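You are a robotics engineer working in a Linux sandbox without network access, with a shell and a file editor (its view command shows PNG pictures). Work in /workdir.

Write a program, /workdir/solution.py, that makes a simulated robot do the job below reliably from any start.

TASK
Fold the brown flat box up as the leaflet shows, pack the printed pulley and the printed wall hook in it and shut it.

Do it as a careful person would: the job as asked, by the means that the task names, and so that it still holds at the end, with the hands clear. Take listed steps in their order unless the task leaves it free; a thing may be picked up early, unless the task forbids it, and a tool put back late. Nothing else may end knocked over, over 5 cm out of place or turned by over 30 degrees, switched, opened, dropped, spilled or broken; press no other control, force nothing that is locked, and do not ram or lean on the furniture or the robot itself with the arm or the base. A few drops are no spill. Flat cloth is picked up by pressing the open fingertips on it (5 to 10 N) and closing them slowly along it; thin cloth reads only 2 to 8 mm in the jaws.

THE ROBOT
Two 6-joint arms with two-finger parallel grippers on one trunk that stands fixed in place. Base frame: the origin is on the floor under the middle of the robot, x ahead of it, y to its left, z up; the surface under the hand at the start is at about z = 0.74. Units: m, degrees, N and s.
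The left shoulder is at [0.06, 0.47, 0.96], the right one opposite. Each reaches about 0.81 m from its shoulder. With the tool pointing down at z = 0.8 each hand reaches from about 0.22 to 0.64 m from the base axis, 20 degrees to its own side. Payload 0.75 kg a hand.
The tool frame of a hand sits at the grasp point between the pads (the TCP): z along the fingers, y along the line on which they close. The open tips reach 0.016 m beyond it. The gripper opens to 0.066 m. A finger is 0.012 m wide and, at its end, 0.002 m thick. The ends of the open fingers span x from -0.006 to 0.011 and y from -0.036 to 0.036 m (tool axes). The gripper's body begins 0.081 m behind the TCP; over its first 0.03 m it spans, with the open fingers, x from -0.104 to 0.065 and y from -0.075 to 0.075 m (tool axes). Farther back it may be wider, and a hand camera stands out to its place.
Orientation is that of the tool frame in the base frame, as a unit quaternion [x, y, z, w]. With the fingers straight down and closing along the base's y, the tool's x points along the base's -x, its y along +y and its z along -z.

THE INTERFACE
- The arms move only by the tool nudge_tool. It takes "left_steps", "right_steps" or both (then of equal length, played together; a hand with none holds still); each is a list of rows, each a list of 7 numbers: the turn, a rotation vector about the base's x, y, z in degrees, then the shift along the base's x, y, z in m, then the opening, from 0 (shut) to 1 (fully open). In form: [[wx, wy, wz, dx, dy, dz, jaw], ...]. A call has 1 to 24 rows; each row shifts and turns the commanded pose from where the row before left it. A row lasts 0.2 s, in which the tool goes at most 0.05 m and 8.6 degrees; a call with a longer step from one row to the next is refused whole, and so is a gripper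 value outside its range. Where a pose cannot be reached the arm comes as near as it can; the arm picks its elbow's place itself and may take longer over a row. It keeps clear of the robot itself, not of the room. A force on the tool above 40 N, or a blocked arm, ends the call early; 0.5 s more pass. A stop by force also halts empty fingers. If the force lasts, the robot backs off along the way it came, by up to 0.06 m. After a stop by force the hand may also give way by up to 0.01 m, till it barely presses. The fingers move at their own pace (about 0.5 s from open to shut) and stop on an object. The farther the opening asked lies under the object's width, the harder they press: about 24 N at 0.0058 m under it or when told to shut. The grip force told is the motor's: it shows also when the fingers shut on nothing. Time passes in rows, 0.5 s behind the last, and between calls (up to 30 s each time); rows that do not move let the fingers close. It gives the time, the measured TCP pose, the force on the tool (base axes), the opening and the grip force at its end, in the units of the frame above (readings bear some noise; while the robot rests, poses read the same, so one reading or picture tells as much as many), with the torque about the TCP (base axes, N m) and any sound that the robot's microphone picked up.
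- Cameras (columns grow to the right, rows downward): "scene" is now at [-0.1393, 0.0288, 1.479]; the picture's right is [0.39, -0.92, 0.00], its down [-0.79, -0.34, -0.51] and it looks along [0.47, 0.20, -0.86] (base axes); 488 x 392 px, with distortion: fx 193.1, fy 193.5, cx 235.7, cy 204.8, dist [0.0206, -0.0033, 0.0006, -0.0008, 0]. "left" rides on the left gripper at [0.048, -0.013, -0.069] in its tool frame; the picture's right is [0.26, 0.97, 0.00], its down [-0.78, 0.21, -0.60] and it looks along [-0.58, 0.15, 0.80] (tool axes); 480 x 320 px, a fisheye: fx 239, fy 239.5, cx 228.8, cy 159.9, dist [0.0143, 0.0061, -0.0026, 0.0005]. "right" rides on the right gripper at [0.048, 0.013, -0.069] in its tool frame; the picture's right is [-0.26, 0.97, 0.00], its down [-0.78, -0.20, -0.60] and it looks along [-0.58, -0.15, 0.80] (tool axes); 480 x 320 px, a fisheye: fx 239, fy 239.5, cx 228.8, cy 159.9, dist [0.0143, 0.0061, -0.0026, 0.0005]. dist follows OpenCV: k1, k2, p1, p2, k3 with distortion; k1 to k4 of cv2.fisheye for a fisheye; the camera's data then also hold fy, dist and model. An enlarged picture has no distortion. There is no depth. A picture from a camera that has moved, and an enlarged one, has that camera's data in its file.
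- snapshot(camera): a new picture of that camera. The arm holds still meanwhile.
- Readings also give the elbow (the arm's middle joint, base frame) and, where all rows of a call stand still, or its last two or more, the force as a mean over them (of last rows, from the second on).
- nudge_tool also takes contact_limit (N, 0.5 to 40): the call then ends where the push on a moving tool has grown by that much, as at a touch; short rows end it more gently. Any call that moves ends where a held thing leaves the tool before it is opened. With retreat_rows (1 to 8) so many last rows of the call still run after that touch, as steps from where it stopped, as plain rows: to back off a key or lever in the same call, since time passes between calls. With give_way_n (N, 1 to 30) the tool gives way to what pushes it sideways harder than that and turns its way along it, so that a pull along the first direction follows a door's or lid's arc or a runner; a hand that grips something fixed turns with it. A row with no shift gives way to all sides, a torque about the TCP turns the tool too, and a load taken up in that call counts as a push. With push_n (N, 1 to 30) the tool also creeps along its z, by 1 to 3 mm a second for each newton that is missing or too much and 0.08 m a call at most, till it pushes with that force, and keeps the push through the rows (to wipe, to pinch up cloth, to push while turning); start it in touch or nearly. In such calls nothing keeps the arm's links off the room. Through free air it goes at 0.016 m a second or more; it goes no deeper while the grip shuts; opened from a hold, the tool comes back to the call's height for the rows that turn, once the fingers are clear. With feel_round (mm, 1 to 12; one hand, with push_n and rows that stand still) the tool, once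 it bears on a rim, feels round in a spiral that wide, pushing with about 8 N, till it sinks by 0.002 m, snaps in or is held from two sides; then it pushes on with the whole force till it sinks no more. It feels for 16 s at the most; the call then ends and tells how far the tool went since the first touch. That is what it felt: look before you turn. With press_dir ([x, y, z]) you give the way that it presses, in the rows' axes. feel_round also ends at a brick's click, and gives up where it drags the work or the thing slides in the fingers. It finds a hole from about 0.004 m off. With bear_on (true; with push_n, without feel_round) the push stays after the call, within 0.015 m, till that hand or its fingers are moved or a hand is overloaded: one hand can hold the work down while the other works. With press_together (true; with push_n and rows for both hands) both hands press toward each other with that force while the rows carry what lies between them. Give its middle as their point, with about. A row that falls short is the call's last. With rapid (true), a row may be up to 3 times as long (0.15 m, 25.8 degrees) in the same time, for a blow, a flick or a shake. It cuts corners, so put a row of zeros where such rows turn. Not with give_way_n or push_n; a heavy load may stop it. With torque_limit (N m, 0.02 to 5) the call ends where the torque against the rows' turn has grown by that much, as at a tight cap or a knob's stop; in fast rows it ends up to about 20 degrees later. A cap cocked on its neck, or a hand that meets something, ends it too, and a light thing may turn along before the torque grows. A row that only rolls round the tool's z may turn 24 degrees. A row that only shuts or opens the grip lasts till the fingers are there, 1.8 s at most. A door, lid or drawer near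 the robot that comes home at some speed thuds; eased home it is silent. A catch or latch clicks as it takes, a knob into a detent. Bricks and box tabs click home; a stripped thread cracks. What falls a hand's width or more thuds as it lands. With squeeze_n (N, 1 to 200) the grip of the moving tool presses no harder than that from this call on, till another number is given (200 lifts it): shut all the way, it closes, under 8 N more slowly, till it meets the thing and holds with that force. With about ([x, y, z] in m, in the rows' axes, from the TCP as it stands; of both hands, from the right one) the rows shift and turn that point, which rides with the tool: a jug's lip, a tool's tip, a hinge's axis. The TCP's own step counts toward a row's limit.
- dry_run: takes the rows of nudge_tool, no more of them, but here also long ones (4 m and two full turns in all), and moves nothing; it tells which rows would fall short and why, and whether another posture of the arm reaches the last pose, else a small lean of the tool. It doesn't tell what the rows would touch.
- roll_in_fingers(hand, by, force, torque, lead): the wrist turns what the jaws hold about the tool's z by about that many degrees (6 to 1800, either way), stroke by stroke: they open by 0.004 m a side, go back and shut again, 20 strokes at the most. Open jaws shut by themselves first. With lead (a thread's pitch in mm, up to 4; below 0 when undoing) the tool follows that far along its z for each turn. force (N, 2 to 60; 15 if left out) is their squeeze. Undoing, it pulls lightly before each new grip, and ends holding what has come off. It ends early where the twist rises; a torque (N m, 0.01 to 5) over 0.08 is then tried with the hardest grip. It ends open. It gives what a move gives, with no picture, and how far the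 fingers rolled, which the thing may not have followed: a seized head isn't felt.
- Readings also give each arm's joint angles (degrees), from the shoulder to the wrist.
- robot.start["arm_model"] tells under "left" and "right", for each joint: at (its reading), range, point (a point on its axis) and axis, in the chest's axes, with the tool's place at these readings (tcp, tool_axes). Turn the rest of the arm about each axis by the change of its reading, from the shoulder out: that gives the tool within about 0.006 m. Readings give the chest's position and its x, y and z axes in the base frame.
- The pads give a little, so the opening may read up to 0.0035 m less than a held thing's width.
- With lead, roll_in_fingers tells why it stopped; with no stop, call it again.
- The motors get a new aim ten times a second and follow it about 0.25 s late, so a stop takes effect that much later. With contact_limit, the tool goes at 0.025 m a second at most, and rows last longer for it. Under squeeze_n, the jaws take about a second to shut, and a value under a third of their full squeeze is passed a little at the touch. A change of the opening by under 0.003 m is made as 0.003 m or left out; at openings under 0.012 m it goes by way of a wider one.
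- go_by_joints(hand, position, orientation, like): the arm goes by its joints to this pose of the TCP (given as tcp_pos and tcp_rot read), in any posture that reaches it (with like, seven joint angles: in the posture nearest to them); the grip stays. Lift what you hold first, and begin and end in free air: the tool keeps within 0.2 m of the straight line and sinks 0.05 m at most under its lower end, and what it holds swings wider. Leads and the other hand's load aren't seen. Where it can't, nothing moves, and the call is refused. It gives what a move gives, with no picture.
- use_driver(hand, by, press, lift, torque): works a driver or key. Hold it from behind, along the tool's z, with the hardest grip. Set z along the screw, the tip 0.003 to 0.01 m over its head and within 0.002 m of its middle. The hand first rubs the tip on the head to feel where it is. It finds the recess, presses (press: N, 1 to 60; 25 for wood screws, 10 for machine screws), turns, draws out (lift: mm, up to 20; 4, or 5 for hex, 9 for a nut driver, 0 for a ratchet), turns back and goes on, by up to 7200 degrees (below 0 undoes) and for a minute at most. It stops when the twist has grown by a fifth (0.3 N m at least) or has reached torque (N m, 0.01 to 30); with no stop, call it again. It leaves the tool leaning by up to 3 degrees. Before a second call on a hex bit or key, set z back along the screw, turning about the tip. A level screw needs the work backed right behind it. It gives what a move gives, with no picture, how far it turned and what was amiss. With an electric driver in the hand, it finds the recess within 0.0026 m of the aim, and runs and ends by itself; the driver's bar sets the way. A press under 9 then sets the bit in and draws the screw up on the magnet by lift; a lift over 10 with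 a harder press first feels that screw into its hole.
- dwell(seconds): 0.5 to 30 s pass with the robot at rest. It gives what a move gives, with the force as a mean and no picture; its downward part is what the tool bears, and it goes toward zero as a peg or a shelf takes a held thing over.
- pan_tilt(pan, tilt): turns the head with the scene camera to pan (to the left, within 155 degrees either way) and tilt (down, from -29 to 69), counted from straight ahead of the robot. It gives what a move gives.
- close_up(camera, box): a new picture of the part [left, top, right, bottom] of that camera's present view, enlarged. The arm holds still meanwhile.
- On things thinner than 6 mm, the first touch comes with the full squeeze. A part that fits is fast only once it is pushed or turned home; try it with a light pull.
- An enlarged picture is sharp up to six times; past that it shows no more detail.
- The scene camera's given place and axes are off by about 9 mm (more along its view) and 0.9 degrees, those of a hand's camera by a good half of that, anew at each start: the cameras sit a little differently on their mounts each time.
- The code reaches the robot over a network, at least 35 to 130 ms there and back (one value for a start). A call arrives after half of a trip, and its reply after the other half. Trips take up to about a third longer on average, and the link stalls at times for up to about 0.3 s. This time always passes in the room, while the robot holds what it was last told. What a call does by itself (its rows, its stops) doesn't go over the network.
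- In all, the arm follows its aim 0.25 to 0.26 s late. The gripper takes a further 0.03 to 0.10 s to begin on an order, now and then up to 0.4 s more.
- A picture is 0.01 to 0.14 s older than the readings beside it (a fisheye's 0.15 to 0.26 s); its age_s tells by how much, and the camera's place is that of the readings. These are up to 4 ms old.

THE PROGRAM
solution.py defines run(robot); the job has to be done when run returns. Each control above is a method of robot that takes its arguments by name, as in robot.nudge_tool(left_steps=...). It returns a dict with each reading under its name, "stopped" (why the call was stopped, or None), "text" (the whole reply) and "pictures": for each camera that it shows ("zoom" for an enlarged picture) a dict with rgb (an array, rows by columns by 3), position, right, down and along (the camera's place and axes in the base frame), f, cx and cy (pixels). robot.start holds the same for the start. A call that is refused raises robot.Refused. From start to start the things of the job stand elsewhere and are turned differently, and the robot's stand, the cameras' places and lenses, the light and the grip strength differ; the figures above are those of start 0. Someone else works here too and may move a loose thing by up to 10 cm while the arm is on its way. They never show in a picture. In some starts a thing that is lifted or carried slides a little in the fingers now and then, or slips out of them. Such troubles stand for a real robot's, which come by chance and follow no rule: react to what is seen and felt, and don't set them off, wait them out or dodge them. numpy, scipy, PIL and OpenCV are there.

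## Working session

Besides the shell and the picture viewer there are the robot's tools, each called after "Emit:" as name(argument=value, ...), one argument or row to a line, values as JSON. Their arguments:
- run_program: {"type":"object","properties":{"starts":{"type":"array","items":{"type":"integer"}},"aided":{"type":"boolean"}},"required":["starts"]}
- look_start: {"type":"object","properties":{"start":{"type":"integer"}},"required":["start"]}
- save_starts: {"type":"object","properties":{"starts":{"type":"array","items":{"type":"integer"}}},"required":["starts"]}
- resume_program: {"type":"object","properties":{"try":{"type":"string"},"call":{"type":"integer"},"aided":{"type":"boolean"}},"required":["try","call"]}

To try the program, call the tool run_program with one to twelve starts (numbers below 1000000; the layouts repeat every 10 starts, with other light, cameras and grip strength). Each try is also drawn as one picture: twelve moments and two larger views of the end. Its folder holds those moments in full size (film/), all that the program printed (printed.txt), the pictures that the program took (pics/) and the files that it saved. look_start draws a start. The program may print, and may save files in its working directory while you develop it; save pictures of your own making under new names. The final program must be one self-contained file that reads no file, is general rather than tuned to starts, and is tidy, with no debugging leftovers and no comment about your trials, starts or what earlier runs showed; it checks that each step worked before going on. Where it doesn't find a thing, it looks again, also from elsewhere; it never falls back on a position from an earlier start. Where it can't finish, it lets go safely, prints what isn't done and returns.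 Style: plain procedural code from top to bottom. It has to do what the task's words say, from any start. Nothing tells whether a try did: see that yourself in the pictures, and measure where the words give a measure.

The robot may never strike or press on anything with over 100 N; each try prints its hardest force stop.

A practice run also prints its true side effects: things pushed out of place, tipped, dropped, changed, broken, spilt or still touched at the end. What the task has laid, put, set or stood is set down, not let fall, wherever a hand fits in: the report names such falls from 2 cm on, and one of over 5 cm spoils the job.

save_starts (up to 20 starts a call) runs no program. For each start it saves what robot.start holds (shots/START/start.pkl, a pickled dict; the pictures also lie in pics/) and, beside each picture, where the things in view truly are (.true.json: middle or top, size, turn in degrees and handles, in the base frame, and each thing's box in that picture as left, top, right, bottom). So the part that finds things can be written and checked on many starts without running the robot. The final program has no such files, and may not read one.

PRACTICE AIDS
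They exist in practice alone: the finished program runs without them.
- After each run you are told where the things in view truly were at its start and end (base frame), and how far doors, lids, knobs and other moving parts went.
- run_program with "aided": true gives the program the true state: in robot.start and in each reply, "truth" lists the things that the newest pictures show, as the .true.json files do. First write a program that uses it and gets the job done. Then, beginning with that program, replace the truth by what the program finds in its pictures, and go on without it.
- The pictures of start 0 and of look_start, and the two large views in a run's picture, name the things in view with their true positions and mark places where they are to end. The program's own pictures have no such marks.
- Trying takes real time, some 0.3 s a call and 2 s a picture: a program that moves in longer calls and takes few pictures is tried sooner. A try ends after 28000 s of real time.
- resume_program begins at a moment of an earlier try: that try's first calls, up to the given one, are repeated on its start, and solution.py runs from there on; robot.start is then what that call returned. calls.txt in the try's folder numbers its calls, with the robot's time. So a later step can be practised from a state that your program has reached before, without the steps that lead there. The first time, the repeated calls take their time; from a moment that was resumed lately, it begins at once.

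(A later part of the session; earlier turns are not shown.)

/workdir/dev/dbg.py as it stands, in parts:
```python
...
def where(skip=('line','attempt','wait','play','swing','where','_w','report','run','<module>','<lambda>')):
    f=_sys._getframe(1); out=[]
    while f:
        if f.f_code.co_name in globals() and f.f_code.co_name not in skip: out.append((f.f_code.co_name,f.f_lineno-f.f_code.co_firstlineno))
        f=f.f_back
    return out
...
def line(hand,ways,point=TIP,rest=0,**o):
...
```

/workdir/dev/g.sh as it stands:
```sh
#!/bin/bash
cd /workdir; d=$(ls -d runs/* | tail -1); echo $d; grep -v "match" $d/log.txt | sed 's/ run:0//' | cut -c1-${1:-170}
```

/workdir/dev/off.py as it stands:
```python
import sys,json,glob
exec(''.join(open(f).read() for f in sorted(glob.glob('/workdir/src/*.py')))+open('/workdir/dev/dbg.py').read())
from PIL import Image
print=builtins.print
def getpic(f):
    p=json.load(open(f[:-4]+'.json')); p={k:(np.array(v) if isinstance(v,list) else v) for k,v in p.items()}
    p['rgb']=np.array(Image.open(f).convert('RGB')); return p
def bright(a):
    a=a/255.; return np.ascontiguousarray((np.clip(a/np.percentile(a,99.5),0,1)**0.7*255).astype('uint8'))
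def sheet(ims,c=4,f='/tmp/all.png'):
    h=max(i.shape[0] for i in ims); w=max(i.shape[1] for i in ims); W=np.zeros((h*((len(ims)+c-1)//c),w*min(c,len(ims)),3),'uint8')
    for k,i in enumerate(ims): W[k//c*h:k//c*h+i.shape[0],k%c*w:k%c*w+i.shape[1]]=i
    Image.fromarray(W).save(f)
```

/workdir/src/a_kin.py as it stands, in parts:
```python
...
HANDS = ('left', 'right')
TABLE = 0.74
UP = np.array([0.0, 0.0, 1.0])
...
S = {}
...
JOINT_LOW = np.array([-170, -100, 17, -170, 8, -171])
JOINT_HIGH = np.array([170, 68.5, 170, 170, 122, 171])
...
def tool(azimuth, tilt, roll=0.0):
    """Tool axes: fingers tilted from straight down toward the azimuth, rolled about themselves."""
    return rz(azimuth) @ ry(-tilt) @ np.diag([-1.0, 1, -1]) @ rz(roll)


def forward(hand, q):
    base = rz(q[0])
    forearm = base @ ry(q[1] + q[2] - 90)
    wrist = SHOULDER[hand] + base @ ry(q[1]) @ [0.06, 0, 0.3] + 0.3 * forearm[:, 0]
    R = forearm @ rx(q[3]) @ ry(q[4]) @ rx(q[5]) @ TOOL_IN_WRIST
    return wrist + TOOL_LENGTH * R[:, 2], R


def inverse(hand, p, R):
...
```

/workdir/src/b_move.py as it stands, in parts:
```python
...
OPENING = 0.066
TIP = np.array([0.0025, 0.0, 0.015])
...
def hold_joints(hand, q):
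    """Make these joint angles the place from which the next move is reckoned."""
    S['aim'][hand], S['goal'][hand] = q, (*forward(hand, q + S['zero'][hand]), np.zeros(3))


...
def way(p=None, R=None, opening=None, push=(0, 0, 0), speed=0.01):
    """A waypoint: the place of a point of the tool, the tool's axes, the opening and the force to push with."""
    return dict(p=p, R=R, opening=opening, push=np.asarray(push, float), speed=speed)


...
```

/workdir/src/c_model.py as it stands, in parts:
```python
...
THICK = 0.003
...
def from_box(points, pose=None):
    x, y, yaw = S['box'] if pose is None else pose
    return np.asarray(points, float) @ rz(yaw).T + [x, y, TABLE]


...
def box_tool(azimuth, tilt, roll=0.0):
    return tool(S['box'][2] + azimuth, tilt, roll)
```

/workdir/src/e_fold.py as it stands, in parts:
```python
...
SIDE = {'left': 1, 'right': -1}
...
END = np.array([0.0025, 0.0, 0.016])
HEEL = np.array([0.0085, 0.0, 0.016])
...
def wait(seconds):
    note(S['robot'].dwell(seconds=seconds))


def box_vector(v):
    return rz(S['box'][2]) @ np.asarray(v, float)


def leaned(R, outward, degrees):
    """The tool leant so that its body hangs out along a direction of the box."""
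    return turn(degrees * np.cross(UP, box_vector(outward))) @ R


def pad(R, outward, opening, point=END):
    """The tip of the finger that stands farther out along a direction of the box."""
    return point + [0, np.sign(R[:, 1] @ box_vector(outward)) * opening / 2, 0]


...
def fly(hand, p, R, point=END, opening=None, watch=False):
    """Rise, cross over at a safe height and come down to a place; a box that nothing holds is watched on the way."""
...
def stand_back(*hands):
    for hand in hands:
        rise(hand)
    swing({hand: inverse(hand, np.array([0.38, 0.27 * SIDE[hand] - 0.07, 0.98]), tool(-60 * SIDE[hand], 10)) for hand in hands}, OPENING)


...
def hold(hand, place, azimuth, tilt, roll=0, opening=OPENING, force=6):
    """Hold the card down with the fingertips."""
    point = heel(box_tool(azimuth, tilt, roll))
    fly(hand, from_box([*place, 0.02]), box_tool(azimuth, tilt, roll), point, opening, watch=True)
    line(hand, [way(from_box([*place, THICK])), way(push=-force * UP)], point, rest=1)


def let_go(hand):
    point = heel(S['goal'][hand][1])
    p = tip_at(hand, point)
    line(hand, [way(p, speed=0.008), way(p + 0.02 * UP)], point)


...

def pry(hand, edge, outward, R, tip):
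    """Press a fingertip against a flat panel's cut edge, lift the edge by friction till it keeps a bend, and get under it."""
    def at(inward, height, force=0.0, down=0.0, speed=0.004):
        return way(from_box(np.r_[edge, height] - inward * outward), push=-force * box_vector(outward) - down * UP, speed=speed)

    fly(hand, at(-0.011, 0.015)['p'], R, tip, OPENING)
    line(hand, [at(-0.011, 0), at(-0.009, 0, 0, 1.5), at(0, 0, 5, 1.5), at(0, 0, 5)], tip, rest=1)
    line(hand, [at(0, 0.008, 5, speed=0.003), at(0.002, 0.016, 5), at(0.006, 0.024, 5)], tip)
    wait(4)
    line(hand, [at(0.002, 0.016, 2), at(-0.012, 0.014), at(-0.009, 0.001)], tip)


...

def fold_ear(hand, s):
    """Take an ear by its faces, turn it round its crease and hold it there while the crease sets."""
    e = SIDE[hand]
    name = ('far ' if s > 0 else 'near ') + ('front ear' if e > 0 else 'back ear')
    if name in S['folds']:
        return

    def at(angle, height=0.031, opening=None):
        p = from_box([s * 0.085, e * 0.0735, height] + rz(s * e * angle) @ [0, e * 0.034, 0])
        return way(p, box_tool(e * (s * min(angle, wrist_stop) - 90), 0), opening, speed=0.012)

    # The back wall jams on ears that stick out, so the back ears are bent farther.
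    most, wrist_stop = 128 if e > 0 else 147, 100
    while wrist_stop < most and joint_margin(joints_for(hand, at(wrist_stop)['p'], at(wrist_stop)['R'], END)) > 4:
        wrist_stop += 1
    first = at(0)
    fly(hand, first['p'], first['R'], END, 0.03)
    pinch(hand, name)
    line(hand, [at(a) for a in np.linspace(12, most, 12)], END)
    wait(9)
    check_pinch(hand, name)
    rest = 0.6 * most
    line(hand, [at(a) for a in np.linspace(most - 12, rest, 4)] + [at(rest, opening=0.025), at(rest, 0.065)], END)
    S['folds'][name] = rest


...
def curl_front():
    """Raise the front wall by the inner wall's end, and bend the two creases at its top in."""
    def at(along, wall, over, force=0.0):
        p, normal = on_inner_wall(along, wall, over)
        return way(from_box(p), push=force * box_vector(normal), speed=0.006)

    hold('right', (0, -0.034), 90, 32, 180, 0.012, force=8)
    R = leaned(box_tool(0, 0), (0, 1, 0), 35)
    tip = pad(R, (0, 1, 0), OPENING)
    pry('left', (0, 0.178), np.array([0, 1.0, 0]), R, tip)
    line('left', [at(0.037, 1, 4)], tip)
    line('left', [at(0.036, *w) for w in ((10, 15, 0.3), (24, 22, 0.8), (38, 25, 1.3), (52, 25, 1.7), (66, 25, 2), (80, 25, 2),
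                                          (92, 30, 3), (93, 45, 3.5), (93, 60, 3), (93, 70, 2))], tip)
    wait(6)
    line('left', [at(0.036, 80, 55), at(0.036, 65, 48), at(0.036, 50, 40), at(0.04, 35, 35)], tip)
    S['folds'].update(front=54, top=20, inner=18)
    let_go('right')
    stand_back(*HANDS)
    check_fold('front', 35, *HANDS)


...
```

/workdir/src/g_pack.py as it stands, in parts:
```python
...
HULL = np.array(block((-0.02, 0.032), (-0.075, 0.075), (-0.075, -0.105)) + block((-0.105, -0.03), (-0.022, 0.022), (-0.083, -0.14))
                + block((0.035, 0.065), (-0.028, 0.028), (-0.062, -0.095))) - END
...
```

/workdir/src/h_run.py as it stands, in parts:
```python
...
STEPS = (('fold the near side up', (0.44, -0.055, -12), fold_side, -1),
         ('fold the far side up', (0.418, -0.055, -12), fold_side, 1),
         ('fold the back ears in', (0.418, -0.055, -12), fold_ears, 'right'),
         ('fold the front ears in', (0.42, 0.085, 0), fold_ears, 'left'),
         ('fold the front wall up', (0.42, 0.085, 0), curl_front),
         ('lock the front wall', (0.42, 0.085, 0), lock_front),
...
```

Emit:
resume_program(
  try="074_start4",
  call=119,
  aided=true,
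)

```text
start 4: the program ran to its end; ended at 257 s after 50 calls; force stops 0; side effects: none; picture: runs/082_start4/film.png
truly, at the start (base frame, m): brown flat box middle [0.482, 0.033, 0.741], turned 169.0 degrees; printed pulley middle [0.671, 0.122, 0.749], turned 100.0 degrees; brown flat box inside top [0.482, 0.031, 0.743], turned 169.0 degrees; printed wall hook middle [0.617, -0.157, 0.749], turned -114.0 degrees; brown flat box right lid wing middle [0.351, -0.145, 0.741], turned to 0.0 degrees (shut 90.0, open 0.0); planet gear middle [0.385, 0.695, 0.752], turned 101.0 degrees; brown flat box right back ear middle [0.359, -0.046, 0.741], turned to 0.0 degrees (shut 90.0, open 0.0); planet gear middle [0.41, 0.772, 0.752], turned 112.0 degrees; brown flat box lid middle [0.445, -0.16, 0.741], turned to 0.0 degrees (shut 90.0, open 0.0); brown flat box back wall middle [0.463, -0.066, 0.741], turned to -0.0 degrees (shut 90.0, open 0.0); brown flat box lid flap middle [0.428, -0.249, 0.741], turned to 0.0 degrees (shut 90.0, open 0.0); sun gear middle [0.385, 0.535, 0.769], turned -83.0 degrees; brown flat box right side middle [0.378, 0.053, 0.741], turned to -0.0 degrees (shut 90.0, open 0.0); brown flat box left lid wing middle [0.538, -0.181, 0.741], turned to 0.0 degrees (shut 90.0, open 0.0); ring gear middle [0.56, 0.715, 0.748], turned -90.0 degrees; brown flat box left back ear middle [0.567, -0.085, 0.741], turned to 0.0 degrees (shut 90.0, open 0.0)
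truly, at the end (base frame, m): brown flat box middle [0.398, -0.047, 0.741], turned 165.0 degrees; printed pulley middle [0.671, 0.122, 0.749], turned 100.0 degrees; brown flat box inside top [0.398, -0.049, 0.743], turned 165.0 degrees; printed wall hook middle [0.617, -0.157, 0.749], turned -114.0 degrees; brown flat box lid flap middle [0.322, -0.324, 0.742], turned to 0.2 degrees (shut 90.0, open 0.0); brown flat box right front ear middle [0.342, 0.075, 0.765], turned to -1.0 degrees (shut 90.0, open 0.0); brown flat box left lid wing middle [0.437, -0.265, 0.742], turned to 0.2 degrees (shut 90.0, open 0.0); brown flat box lid middle [0.346, -0.236, 0.742], turned to -0.0 degrees (shut 90.0, open 0.0); brown flat box inner wall middle [0.44, 0.102, 0.742], turned to -0.0 degrees (shut 90.0, open 0.0); folded teal t-shirt middle [0.392, -0.515, 0.771], turned -89.0 degrees; pin cap middle [0.375, 0.345, 0.746], turned 90.0 degrees; brown flat box wall top middle [0.432, 0.076, 0.742], turned to -0.0 degrees (shut 90.0, open 0.0); folded teal t-shirt middle [0.395, -0.511, 0.75], turned -91.0 degrees; brown flat box front wall middle [0.425, 0.05, 0.742], turned to 0.2 degrees (shut 90.0, open 0.0); gear crank middle [0.445, 0.372, 0.754], turned -90.0 degrees; brown flat box right lid wing middle [0.254, -0.214, 0.742], turned to 0.2 degrees (shut 90.0, open 0.0)
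truly, parts that move: brown flat box right lid wing turns from 90 (shut) to 0 (open) degrees: 0 at the start, 0 to 0.2 on the way, 0.2 at the end; brown flat box right back ear turns from 90 (shut) to 0 (open) degrees: 0 at the start, -3.1 to 0.4 on the way, -1 at the end; brown flat box lid turns from 90 (shut) to 0 (open) degrees: 0 at the start, -0.3 to 0 on the way, -0 at the end; brown flat box back wall turns from 90 (shut) to 0 (open) degrees: -0 at the start, -0 to 0.3 on the way, 0 at the end; brown flat box lid flap turns from 90 (shut) to 0 (open) degrees: 0 at the start, 0 to 0.2 on the way, 0.2 at the end; brown flat box right side turns from 90 (shut) to 0 (open) degrees: -0 at the start, -0 to 136 on the way, 79.3 at the end; brown flat box left lid wing turns from 90 (shut) to 0 (open) degrees: 0 at the start, 0 to 0.2 on the way, 0.2 at the end; brown flat box left back ear turns from 90 (shut) to 0 (open) degrees: 0 at the start, 0 to 0.7 on the way, 0.7 at the end
```

```bash
cd /workdir; dev/g.sh 150 | sed 's/pry1//'
```

```text
runs/082_start4
### (-2, 13, 0.053)
122 :8 r [102 -58 2] e [-0 -3 -1] F [3 3 30] g65/0 box [5 -1 1] -0/0 sF=0.1
123 :9 r [103 -57 2] e [5 -2 -1] F [5 0 15] g58/16 box [6 -1 1] -0/0 sF=0.7
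124 :10 r [102 -58 5] e [5 -3 -1] F [17 16 14] g58/14 box [6 -1 1] -0/0 sF=7.5
125 :11 r [101 -58 8] e [4 -3 -1] F [15 16 12] g57/13 box [6 -1 1] -0/0 sF=14.9
### (-3.5, 13, 0.053)
132 :8 r [103 -56 2] e [1 -1 0] F [12 15 31] g65/0 box [4 -0 2] 0/0 sF=0.1
133 :9 r [107 -56 2] e [10 -1 -0] F [24 21 12] g54/2 box [4 -0 1] 0/0 sF=0.1
134 :10 r [103 -58 5] e [6 -3 -1] F [18 16 13] g52/0 box [2 -1 1] -1/0 sF=0.1
135 :11 r [103 -58 8] e [6 -3 -1] F [16 16 12] g51/0 box [2 -1 1] -1/0 sF=0.1
### (-0.5, 13, 0.053)
142 :8 r [103 -56 2] e [1 -1 -1] F [-5 -11 27] g66/0 box [4 -1 1] -0/0 sF=0.2
143 :9 r [100 -57 3] e [2 -2 -1] F [-4 -9 12] g56/9 box [3 -1 1] -0/0 sF=1.0
144 :10 r [99 -57 5] e [2 -2 -1] F [13 14 16] g56/9 box [3 0 1] -0/0 sF=6.0
145 :11 r [99 -57 8] e [2 -2 -1] F [13 13 15] g55/8 box [3 0 1] -0/0 sF=13.1
### (-2, 13, 0.049)
152 :8 r [101 -56 1] e [-1 -1 -1] F [7 8 30] g66/0 box [4 -1 1] 0/0 sF=0.1
153 :9 r [100 -57 2] e [4 -2 -1] F [11 10 12] g54/14 box [2 -1 1] -1/0 sF=2.1
154 :10 r [99 -58 5] e [4 -3 -1] F [16 17 11] g54/14 box [2 -1 1] -1/0 sF=8.4
155 :11 r [99 -58 7] e [4 -3 -1] F [13 13 15] g54/12 box [2 -1 1] -1/0 sF=15.2
### (-5, 13, 0.051)
162 :8 r [101 -54 3] e [-1 1 2] F [-4 -5 29] g65/0 box [4 -1 1] -0/0 sF=0.1
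163 :9 r [105 -56 3] e [9 -1 1] F [22 23 9] g53/4 box [4 -1 1] -0/0 sF=0.1
164 :10 r [101 -58 5] e [4 -3 -1] F [15 16 12] g52/2 box [3 -0 1] -1/0 sF=7.2
165 :11 r [100 -58 7] e [4 -3 -1] F [14 14 13] g52/2 box [2 -1 1] -1/0 sF=12.6
```

```bash
cd /workdir; python3 - <<'E'
s=open('src/e_fold.py').read()
old=s[s.index('def pry('):s.index('def fold_ear(')]
new='''def pry(hand, edge, outward, azimuth):
    """Raise a flat panel's cut edge: nip it against a fingertip that stands on the card, and roll over that tip."""
    edge, outward = np.array([*edge, 0.0]), np.array([*outward, 0.0])

    def nip(inward, height, roll, opening, force):
        R = leaned(box_tool(azimuth, 0), -outward, roll)
        inner = from_box(edge - inward * outward + height * UP)
        return way(inner + R @ (END - pad(R, -outward, opening)), R, opening, -force * UP, 0.008)

    for roll in (-1.3, -2.8, 0.2, -2):
        first = nip(0.060, 0.02, roll, OPENING, 0)
        fly(hand, first['p'], first['R'], END, OPENING, watch=True)
        line(hand, [nip(0.060, 0.004, roll, OPENING, 0), nip(0.060, 0.004, roll, OPENING, 11.5)], END, rest=1)
        line(hand, [nip(0.059, 0.004, roll, 0.053, 11.5)] * 3 + [nip(0.059, 0.004, 28, 0.05, 11.5)], END)
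        nipped = S['reading'][hand + '_grasp_force'] > 1.5
        wait(4 if nipped else 0.5)
        line(hand, [nip(0.058, 0.004, 28, 0.05, 0), nip(0.058, 0.008, 28, 0.06, 0), nip(0.058, 0.04, 28, 0.06, 0)], END)
        stand_back(hand)
        locate()
        if nipped:
            return


def fold_side(s):
    """With the left hand on the bottom, the right one pushes a side over and holds it there while the crease sets."""
    def arc(angle, force):
        along, normal = (np.cos(np.radians(a)) * outward + np.sin(np.radians(a)) * UP for a in (angle, angle + 90))
        return way(from_box([s * 0.0815, -0.045, THICK / 2] + 0.0385 * along - 0.0015 * normal), push=force * box_vector(normal))

    name, outward = ('far' if s > 0 else 'near') + ' side', np.array([s, 0.0, 0])
    if S['folds'].get(name, 0) < 15:
        pry('right', (s * 0.129, -0.055), (s, 0), 90)
    hold('left', (-0.015, 0.05) if s > 0 else (0.005, 0.055), -90, 30)
    R = leaned(box_tool(90, 22 if s < 0 else 28), outward, 18 if s < 0 else 12)
    tip = pad(R, outward, OPENING, HEEL)
    fly('right', from_box([s * 0.137, -0.045, 0.016]), R, tip, OPENING)
    line('right', [way(from_box([s * 0.137, -0.045, 0.0015]), speed=0.006), arc(4, 0)], tip)
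    line('right', [arc(a, min(a / 25, 3)) for a in np.linspace(15, 135, 9)], tip, rest=1)
    wait(8)
    line('right', [arc(a, 0) for a in (120, 100, 80, 61)], tip)
    S['folds'][name] = 81
    let_go('left')
    stand_back(*HANDS)
    check_fold(name, 62, *HANDS)


'''
s=s.replace(old,new)
s=s.replace('''    hold('right', (0, -0.034), 90, 32, 180, 0.012, force=8)
    R = leaned(box_tool(0, 0), (0, 1, 0), 35)
    tip = pad(R, (0, 1, 0), OPENING)
    pry('left', (0, 0.178), np.array([0, 1.0, 0]), R, tip)
    line('left', [at(0.037, 1, 4)], tip)
''','''    pry('left', (0, 0.178), (0, 1), 0)
    hold('right', (0, -0.034), 90, 32, 180, 0.012, force=8)
    R = leaned(box_tool(0, 0), (0, 1, 0), 35)
    tip = pad(R, (0, 1, 0), OPENING)
    fly('left', from_box([0, 0.187, 0.015]), R, tip, OPENING)
    line('left', [way(from_box([0, 0.187, 0.0015]), speed=0.006), at(0.037, 1, 4)], tip)
''')
open('src/e_fold.py','w').write(s)
E
cat > dev/reach.py <<'E'
# offline: joint margins of every step under perturbations
exec(open('/workdir/dev/off.py').read())
import collections
rng=np.random.default_rng(0)
class R0:
    def __getattr__(s,k): return lambda **a: dict(S['reading'],text='',stopped=None)
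REC=collections.defaultdict(list)
def note(r): return r
def play(tracks,rest=0):
    w=where(skip=('line','wait','play','swing','where','together','fly','rise','<module>'))
    for h,tr in tracks.items():
        for q,o in tr:
            m=np.minimum(q-JOINT_LOW,JOINT_HIGH-q); p,Rm=forward(h,q+S['zero'][h]); H=p+(HULL+END)@Rm.T
            REC[cur].append((m.min(),h,int(m.argmin())+1,w[0] if w else '',np.maximum(H[:,0]-0.21,H[:,2]-0.81).min(),H[:,2].min()-TABLE))
        q,o=tr[-1]; S['aim'][h]=q; S['opening'][h]=o; p,Rm=forward(h,q)
        S['reading'].update({h+'_tcp_pos':p,h+'_tcp_rot':Rotation.from_matrix(Rm).as_quat(),h+'_finger_gap':max(o,0.005),h+'_grasp_force':20*(o<0.003)+2})
    S['clicks']+=1
_jm=joint_margin
def line_track(hand,ways,point=TIP,_f=line_track):
    global joint_margin
    joint_margin=lambda q:9
    try: return _f(hand,ways,point)
    finally: joint_margin=_jm
def locate(): pass
watch_box=locate
def check_fold(*a): pass
def learn_command(*a): pass
FOLDS={6:dict(inner=90),7:dict(inner=90,back=42,lid=0),12:dict(inner=90,back=42,lid=0),5:dict(top=20,front=54)}
def trial(i,pose=None,n=24,dp=0.011,da=4.2):
    global cur
    st=STEPS[i]; cur=i; REC[i]=[]; worst=[]
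    for k in range(n):
        S.clear(); S.update(offline=True,robot=R0(),reading={},aim={},goal={},way={},command={},doubt={},opening=dict.fromkeys(HANDS,OPENING),clicks=0,
            zero={h:rng.uniform(-1,1,6)*[1.2,.6,.6,4,4,5.5] for h in HANDS},folds=dict(FOLDS.get(i if i<7 else 7,{})))
        if 'back' in S['folds']: S['folds'].update(back=rng.uniform(35,48))
        a=rng.uniform(0,6.3); S['box']=np.array(pose or st[1])+[dp*np.cos(a),dp*np.sin(a),da*rng.choice([-1,1])]
        for h in HANDS: hold_joints(h,inverse(h,np.array([0.38,0.27*SIDE[h]-0.07,0.98]),tool(-60*SIDE[h],10))); play({h:[(S['aim'][h],OPENING)]})
        n0=len(REC[i]); st[2](*st[3:]); worst.append(min(r[0] for r in REC[i][n0:]))
    d={}
    for m,h,j,w,room,low in REC[i]:
        k=(h,j,w); d[k]=min(d.get(k,99),m)
    b=min(REC[i],key=lambda r:r[4])
    return '%d %s bad %d/%d body %.0f %s low %.0f | '%(i,st[0][9:],sum(w<0 for w in worst),n,1000*b[4],b[3],1000*min(r[5] for r in REC[i]))+'; '.join('%s j%d %s:%d %.0f'%(k[0][0],k[1],*k[2],v) for k,v in sorted(d.items(),key=lambda kv:kv[1])[:4] if k[2])
if __name__=='__main__' and len(sys.argv)>1:
    for i in sys.argv[1:]: print(trial(int(i)))
E
time python3 dev/reach.py 0 1 2 3 4 5 6 7 8 9 12
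```

```text
0 near side up bad 3/24 body -0 ('fold_side', 13) low 22 | r j5 fold_side:13 -3; r j5 fold_side:14 -2; r j5 fold_side:12 -1; l j2 hold:4 2
1 far side up bad 0/24 body 112 ('let_go', 3) low 24 | r j2 pry:12 1; r j2 pry:13 3; r j2 pry:11 6; r j2 fold_side:13 10
2 back ears in bad 0/24 body 46 ('fold_ear', 16) low 13 | r j6 fold_ear:22 3; r j6 fold_ear:18 3; l j2 hold:4 7; l j2 let_go:3 7
3 front ears in bad 0/24 body 52 ('fold_ear', 16) low 12 | l j6 fold_ear:18 3; l j6 fold_ear:22 3; r j2 hold:4 7; r j2 let_go:3 7
4 front wall up bad 0/24 body 108 ('let_go', 3) low 4 | r j2 hold:4 5; r j2 let_go:3 6; r j2 hold:3 9; r j2 stand_back:2 12
5 front wall bad 0/24 body 107 ('bear_on_back_ears', 2) low 3 | r j2 bear_on_back_ears:2 12; r j2 lock_front:4 13; r j2 lock_front:11 14; r j2 lock_front:3 17
6 back wall up bad 0/24 body 92 ('raise_back', 9) low 39 | r j2 raise_back:9 20; l j2 raise_back:15 21; l j2 take_front_wall:6 21; l j2 take_front_wall:4 22
7 far wing in bad 2/24 body 43 ('fold_wing', 22) low -8 | r j3 fold_wing:27 -6; r j5 fold_wing:27 3; r j5 fold_wing:24 13; r j2 pinch:2 13
8 near wing in bad 24/24 body -24 ('fold_wing', 27) low -5 | r j6 fold_wing:20 -13; r j5 fold_wing:22 3; r j5 fold_wing:24 7; r j5 fold_wing:20 8
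9 flap in bad 0/24 body 84 ('take_front_wall', 6) low 86 | l j2 take_front_wall:6 17; l j2 take_front_wall:4 18; l j2 pinch:2 18; r j5 fold_flap:12 19
12 lid bad 0/24 body 87 ('lower_lid', 17) low 11 | l j5 tuck_flap:15 18; l j5 tuck_flap:18 18; l j5 tuck_flap:19 19; l j3 tuck_flap:15 19
real	0m20.409s
user	0m20.406s
sys	0m0.112s
```

```bash
cd /workdir; ls; wc -l src/*.py dev/*.py; cat src/a_kin.py src/b_move.py
```

```text
dev
pics
runs
shots
solution.py
src
start0
    98 src/a_kin.py
   150 src/b_move.py
    84 src/c_model.py
   302 src/d_see.py
   187 src/d_see2.py
   321 src/e_fold.py
   180 src/f_lid.py
   148 src/g_pack.py
    67 src/h_run.py
   111 dev/dbg.py
    90 dev/geo.py
   240 dev/lib.py
    13 dev/off.py
    45 dev/reach.py
    17 dev/sheet.py
    28 dev/t1.py
    27 dev/t2.py
    48 dev/t3.py
    22 dev/t4.py
    22 dev/t5.py
     6 dev/t6.py
    13 dev/t7.py
    10 dev/t8.py
    75 dev/t9.py
  2304 total
import itertools
import re

import cv2
import numpy as np
from scipy.optimize import least_squares
from scipy.spatial.transform import Rotation

HANDS = ('left', 'right')
TABLE = 0.74
UP = np.array([0.0, 0.0, 1.0])

# What the program knows at the moment: readings, commands, calibration, the box's pose and folds.
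S = {}


class Failed(Exception):
    """A step that could not be done."""


# ---------------------------------------------------------------- geometry and arm kinematics

SHOULDER = {'left': np.array([0.06, 0.47, 0.96]), 'right': np.array([0.06, -0.47, 0.96])}
TOOL_LENGTH = 0.1997
TOOL_IN_WRIST = np.array([[0.0, 0, 1], [0, 1, 0], [-1, 0, 0]])
JOINT_LOW = np.array([-170, -100, 17, -170, 8, -171])
JOINT_HIGH = np.array([170, 68.5, 170, 170, 122, 171])


def unit(v):
    v = np.asarray(v, float)
    return v / np.linalg.norm(v)


def turn(degrees):
    return Rotation.from_rotvec(np.asarray(degrees, float), degrees=True).as_matrix()


def turn_of(R):
    return Rotation.from_matrix(R).as_rotvec(degrees=True)


def rx(a):
    c, s = np.cos(np.radians(a)), np.sin(np.radians(a))
    return np.array([[1, 0, 0], [0, c, -s], [0, s, c]])


def ry(a):
    c, s = np.cos(np.radians(a)), np.sin(np.radians(a))
    return np.array([[c, 0, s], [0, 1, 0], [-s, 0, c]])


def rz(a):
    c, s = np.cos(np.radians(a)), np.sin(np.radians(a))
    return np.array([[c, -s, 0], [s, c, 0], [0, 0, 1]])


def heading(v):
    return np.degrees(np.arctan2(v[1], v[0]))


def tool(azimuth, tilt, roll=0.0):
    """Tool axes: fingers tilted from straight down toward the azimuth, rolled about themselves."""
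    return rz(azimuth) @ ry(-tilt) @ np.diag([-1.0, 1, -1]) @ rz(roll)


def forward(hand, q):
    base = rz(q[0])
    forearm = base @ ry(q[1] + q[2] - 90)
    wrist = SHOULDER[hand] + base @ ry(q[1]) @ [0.06, 0, 0.3] + 0.3 * forearm[:, 0]
    R = forearm @ rx(q[3]) @ ry(q[4]) @ rx(q[5]) @ TOOL_IN_WRIST
    return wrist + TOOL_LENGTH * R[:, 2], R


def inverse(hand, p, R):
    w = p - TOOL_LENGTH * R[:, 2] - SHOULDER[hand]
    upper, offset = np.hypot(0.3, 0.06), np.degrees(np.arctan2(0.06, 0.3))
    bend = np.arccos(np.clip((w @ w - upper ** 2 - 0.09) / (0.6 * upper), -1, 1))
    lean = np.arctan2(np.hypot(w[0], w[1]), w[2]) - np.arctan2(0.3 * np.sin(bend), upper + 0.3 * np.cos(bend))
    q = [heading(w), np.degrees(lean) - offset, np.degrees(bend) + offset]
    M = (rz(q[0]) @ ry(q[1] + q[2] - 90)).T @ R @ TOOL_IN_WRIST.T
    wrist = [np.arctan2(M[1, 0], -M[2, 0]), np.arccos(np.clip(M[0, 0], -1, 1)), np.arctan2(M[0, 1], M[0, 2])]
    return np.array([*q, *np.degrees(wrist)])


def leverage(hand, q, point=np.zeros(3)):
    """How a point of the tool moves with each joint (m per radian), one row for each joint."""
    def place(q):
        p, R = forward(hand, q)
        return p + R @ point

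    return np.array([place(q + step) - place(q) for step in 0.001 * np.eye(6)]) / np.radians(0.001)


def joint_margin(q):
    return min((q - JOINT_LOW).min(), (JOINT_HIGH - q).min())


# ---------------------------------------------------------------- moving the arms

# Each joint sticks within a band around its command (degrees), sags under the arm's weight and yields to
# a load (degrees per N m). The commands lead by that much.
BAND = np.array([0.13, 1.08, 0.39, 0.14, 0.18, 0.16])
SAG = np.array([0, 2.2, 1.2, 2.0, 0.4, 0])
YIELD = np.array([0.35, 0.41, 0.23, 1.4, 0.6, 1.4])
OPENING = 0.066
TIP = np.array([0.0025, 0.0, 0.015])
TIP_CORNER = np.array([0.0085, 0.033, 0.015])


def note(reply):
    if 'clock' in reply:
        S['reading'] = reply
    S['clicks'] += sum(heard.count('click') for heard in re.findall('heard: .*', reply['text']))
    return reply


def read_pose(hand):
    r = S['reading']
    return np.array(r[hand + '_tcp_pos']), Rotation.from_quat(r[hand + '_tcp_rot']).as_matrix()


def read_joints(hand):
    return inverse(hand, *read_pose(hand))


def true_pose(hand):
    return forward(hand, read_joints(hand) + S['zero'][hand])


def gap(hand):
    return S['reading'][hand + '_finger_gap']


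def command_for(hand, q, way):
    return forward(hand, q + SAG * leverage(hand, q)[:, 2] + [0, -0.24, 0, 0, 0, 0] + BAND * way)


def hold_joints(hand, q):
    """Make these joint angles the place from which the next move is reckoned."""
    S['aim'][hand], S['goal'][hand] = q, (*forward(hand, q + S['zero'][hand]), np.zeros(3))


def learn_command(hand, gain):
    """After a move through free air, the readings tell where the command really stands."""
    p, R = S['command'][hand]
    p1, R1 = command_for(hand, read_joints(hand), S['way'][hand])
    S['command'][hand] = (p + gain * (p1 - p), turn(gain * turn_of(R1 @ R.T)) @ R)


def joints_for(hand, p, R, point=np.zeros(3)):
    return inverse(hand, p - R @ point, R) - S['zero'][hand]


def rows_to(targets):
    """The rows that take each hand's command to {hand: (joints, opening)}."""
    steps = {}
    for hand, (q, opening) in targets.items():
        S['way'][hand] = np.clip(S['way'][hand] + (q - S['aim'][hand]) / 0.1, -1, 1)
        p, R = command_for(hand, q, S['way'][hand])
        p0, R0 = S['command'][hand]
        steps[hand] = np.r_[turn_of(R @ R0.T), p - p0]
        S['aim'][hand], S['command'][hand], S['opening'][hand] = q, (p, R), opening
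    n = 1 + int(max(max(np.linalg.norm(s[:3]) / 8.55, np.linalg.norm(s[3:]) / 0.0499) for s in steps.values()))
    return [{hand: [float(v) for v in (*(step / n), np.clip(S['opening'][hand] / OPENING, 0, 1))] for hand, step in steps.items()}] * n


def play(tracks, rest=0):
    """Run {hand: [(joints, opening), ...]}. A stop by force, or a place that an arm cannot get to, raises Failed."""
    length = max(len(track) for track in tracks.values()) + rest
    i, rows, before, breaks = 0, [], {}, 0
    while i < length or rows:
        while i < length and len(rows) < 24:
            before[i] = dict(S['aim']), dict(S['way'])
            rows += [(i, row) for row in rows_to({hand: track[min(i, len(track) - 1)] for hand, track in tracks.items()})]
            i += 1
        reply = note(S['robot'].nudge_tool(**{hand + '_steps': [row[hand] for _, row in rows[:24]] for hand in tracks}))
        trouble = reply['stopped'] or ''.join(re.findall(r'\w+ hand out of reach.*', reply['text']))
        if not trouble:
            rows = rows[24:]
            continue
        # A stop sets the commands to where the hands stand, less most of their sag.
        for hand in HANDS if reply['stopped'] else tracks:
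            S['command'][hand], S['way'][hand], S['doubt'][hand] = read_pose(hand), np.zeros(6), 0.6
            learn_command(hand, 0.75)
        harmless, breaks = re.search(r'row (\d+).*(left the tool|from this posture)', trouble), breaks + 1
        if not harmless or breaks > 6:
            for hand in HANDS if reply['stopped'] else tracks:
                hold_joints(hand, read_joints(hand))
            raise Failed('a move ended early: ' + trouble)
        i, rows = rows[min(int(harmless.group(1)), len(rows)) - 1][0], []
        S['aim'], S['way'] = before[i]
        if reply['stopped']:
            tracks = {hand: tracks.get(hand, [(S['aim'][hand], S['opening'][hand])]) for hand in HANDS}


def swing(targets, opening=None, rest=2):
    """Move through free air by the joints: {hand: joints}."""
    tracks = {}
    for hand, q in targets.items():
        q0 = S['aim'][hand]
        (p0, R0), (p1, R1) = forward(hand, q0), forward(hand, q)
        n = 1 + int(max(np.linalg.norm(p1 - p0) / 0.035, np.linalg.norm(turn_of(R1 @ R0.T)) / 7.5, np.abs(q - q0).max() / 9))
        tracks[hand] = [(q0 + (q - q0) * (i + 1) / n, S['opening'][hand] if opening is None else opening) for i in range(n)]
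    play(tracks, rest=rest)
    for hand, q in targets.items():
        learn_command(hand, S['doubt'].pop(hand, 0.2))
        hold_joints(hand, q)


def way(p=None, R=None, opening=None, push=(0, 0, 0), speed=0.01):
    """A waypoint: the place of a point of the tool, the tool's axes, the opening and the force to push with."""
    return dict(p=p, R=R, opening=opening, push=np.asarray(push, float), speed=speed)


def line_track(hand, ways, point=TIP):
    """Straight lines of a point of the tool through the waypoints; what they leave out stays as it was."""
    p0, R0, push0 = S['goal'][hand]
    p0, opening0, track = p0 + R0 @ point, S['opening'][hand], []
    for w in ways:
        p, R, opening = (old if w[key] is None else w[key] for key, old in (('p', p0), ('R', R0), ('opening', opening0)))
        spun = turn_of(R @ R0.T)
        travel = np.linalg.norm(p - p0) + 0.002 * np.linalg.norm(w['push'] - push0)
        n = 1 + int(max(travel, 0.0015 * np.linalg.norm(spun), 0.5 * abs(opening - opening0)) / w['speed'])
        for t in np.arange(1, n + 1) / n:
            q = joints_for(hand, p0 + t * (p - p0), turn(t * spun) @ R0, point)
            if joint_margin(q) < -1.5:
                raise Failed('a place is out of the %s arm\'s reach' % hand)
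            track.append((q + YIELD * (leverage(hand, q, point) @ (push0 + t * (w['push'] - push0))), opening0 + t * (opening - opening0)))
        p0, R0, opening0, push0 = p, R, opening, w['push']
    S['goal'][hand] = (p0 - R0 @ point, R0, push0)
    return track


def line(hand, ways, point=TIP, rest=0):
    play({hand: line_track(hand, ways, point)}, rest)


def tip_at(hand, point=TIP):
    p, R = true_pose(hand)
    return p + R @ point


def park_joints(hand):
    side = 1 if hand == 'left' else -1
    return inverse(hand, np.array([0.40, 0.40 * side, 1.02]), tool(0, 10))
```

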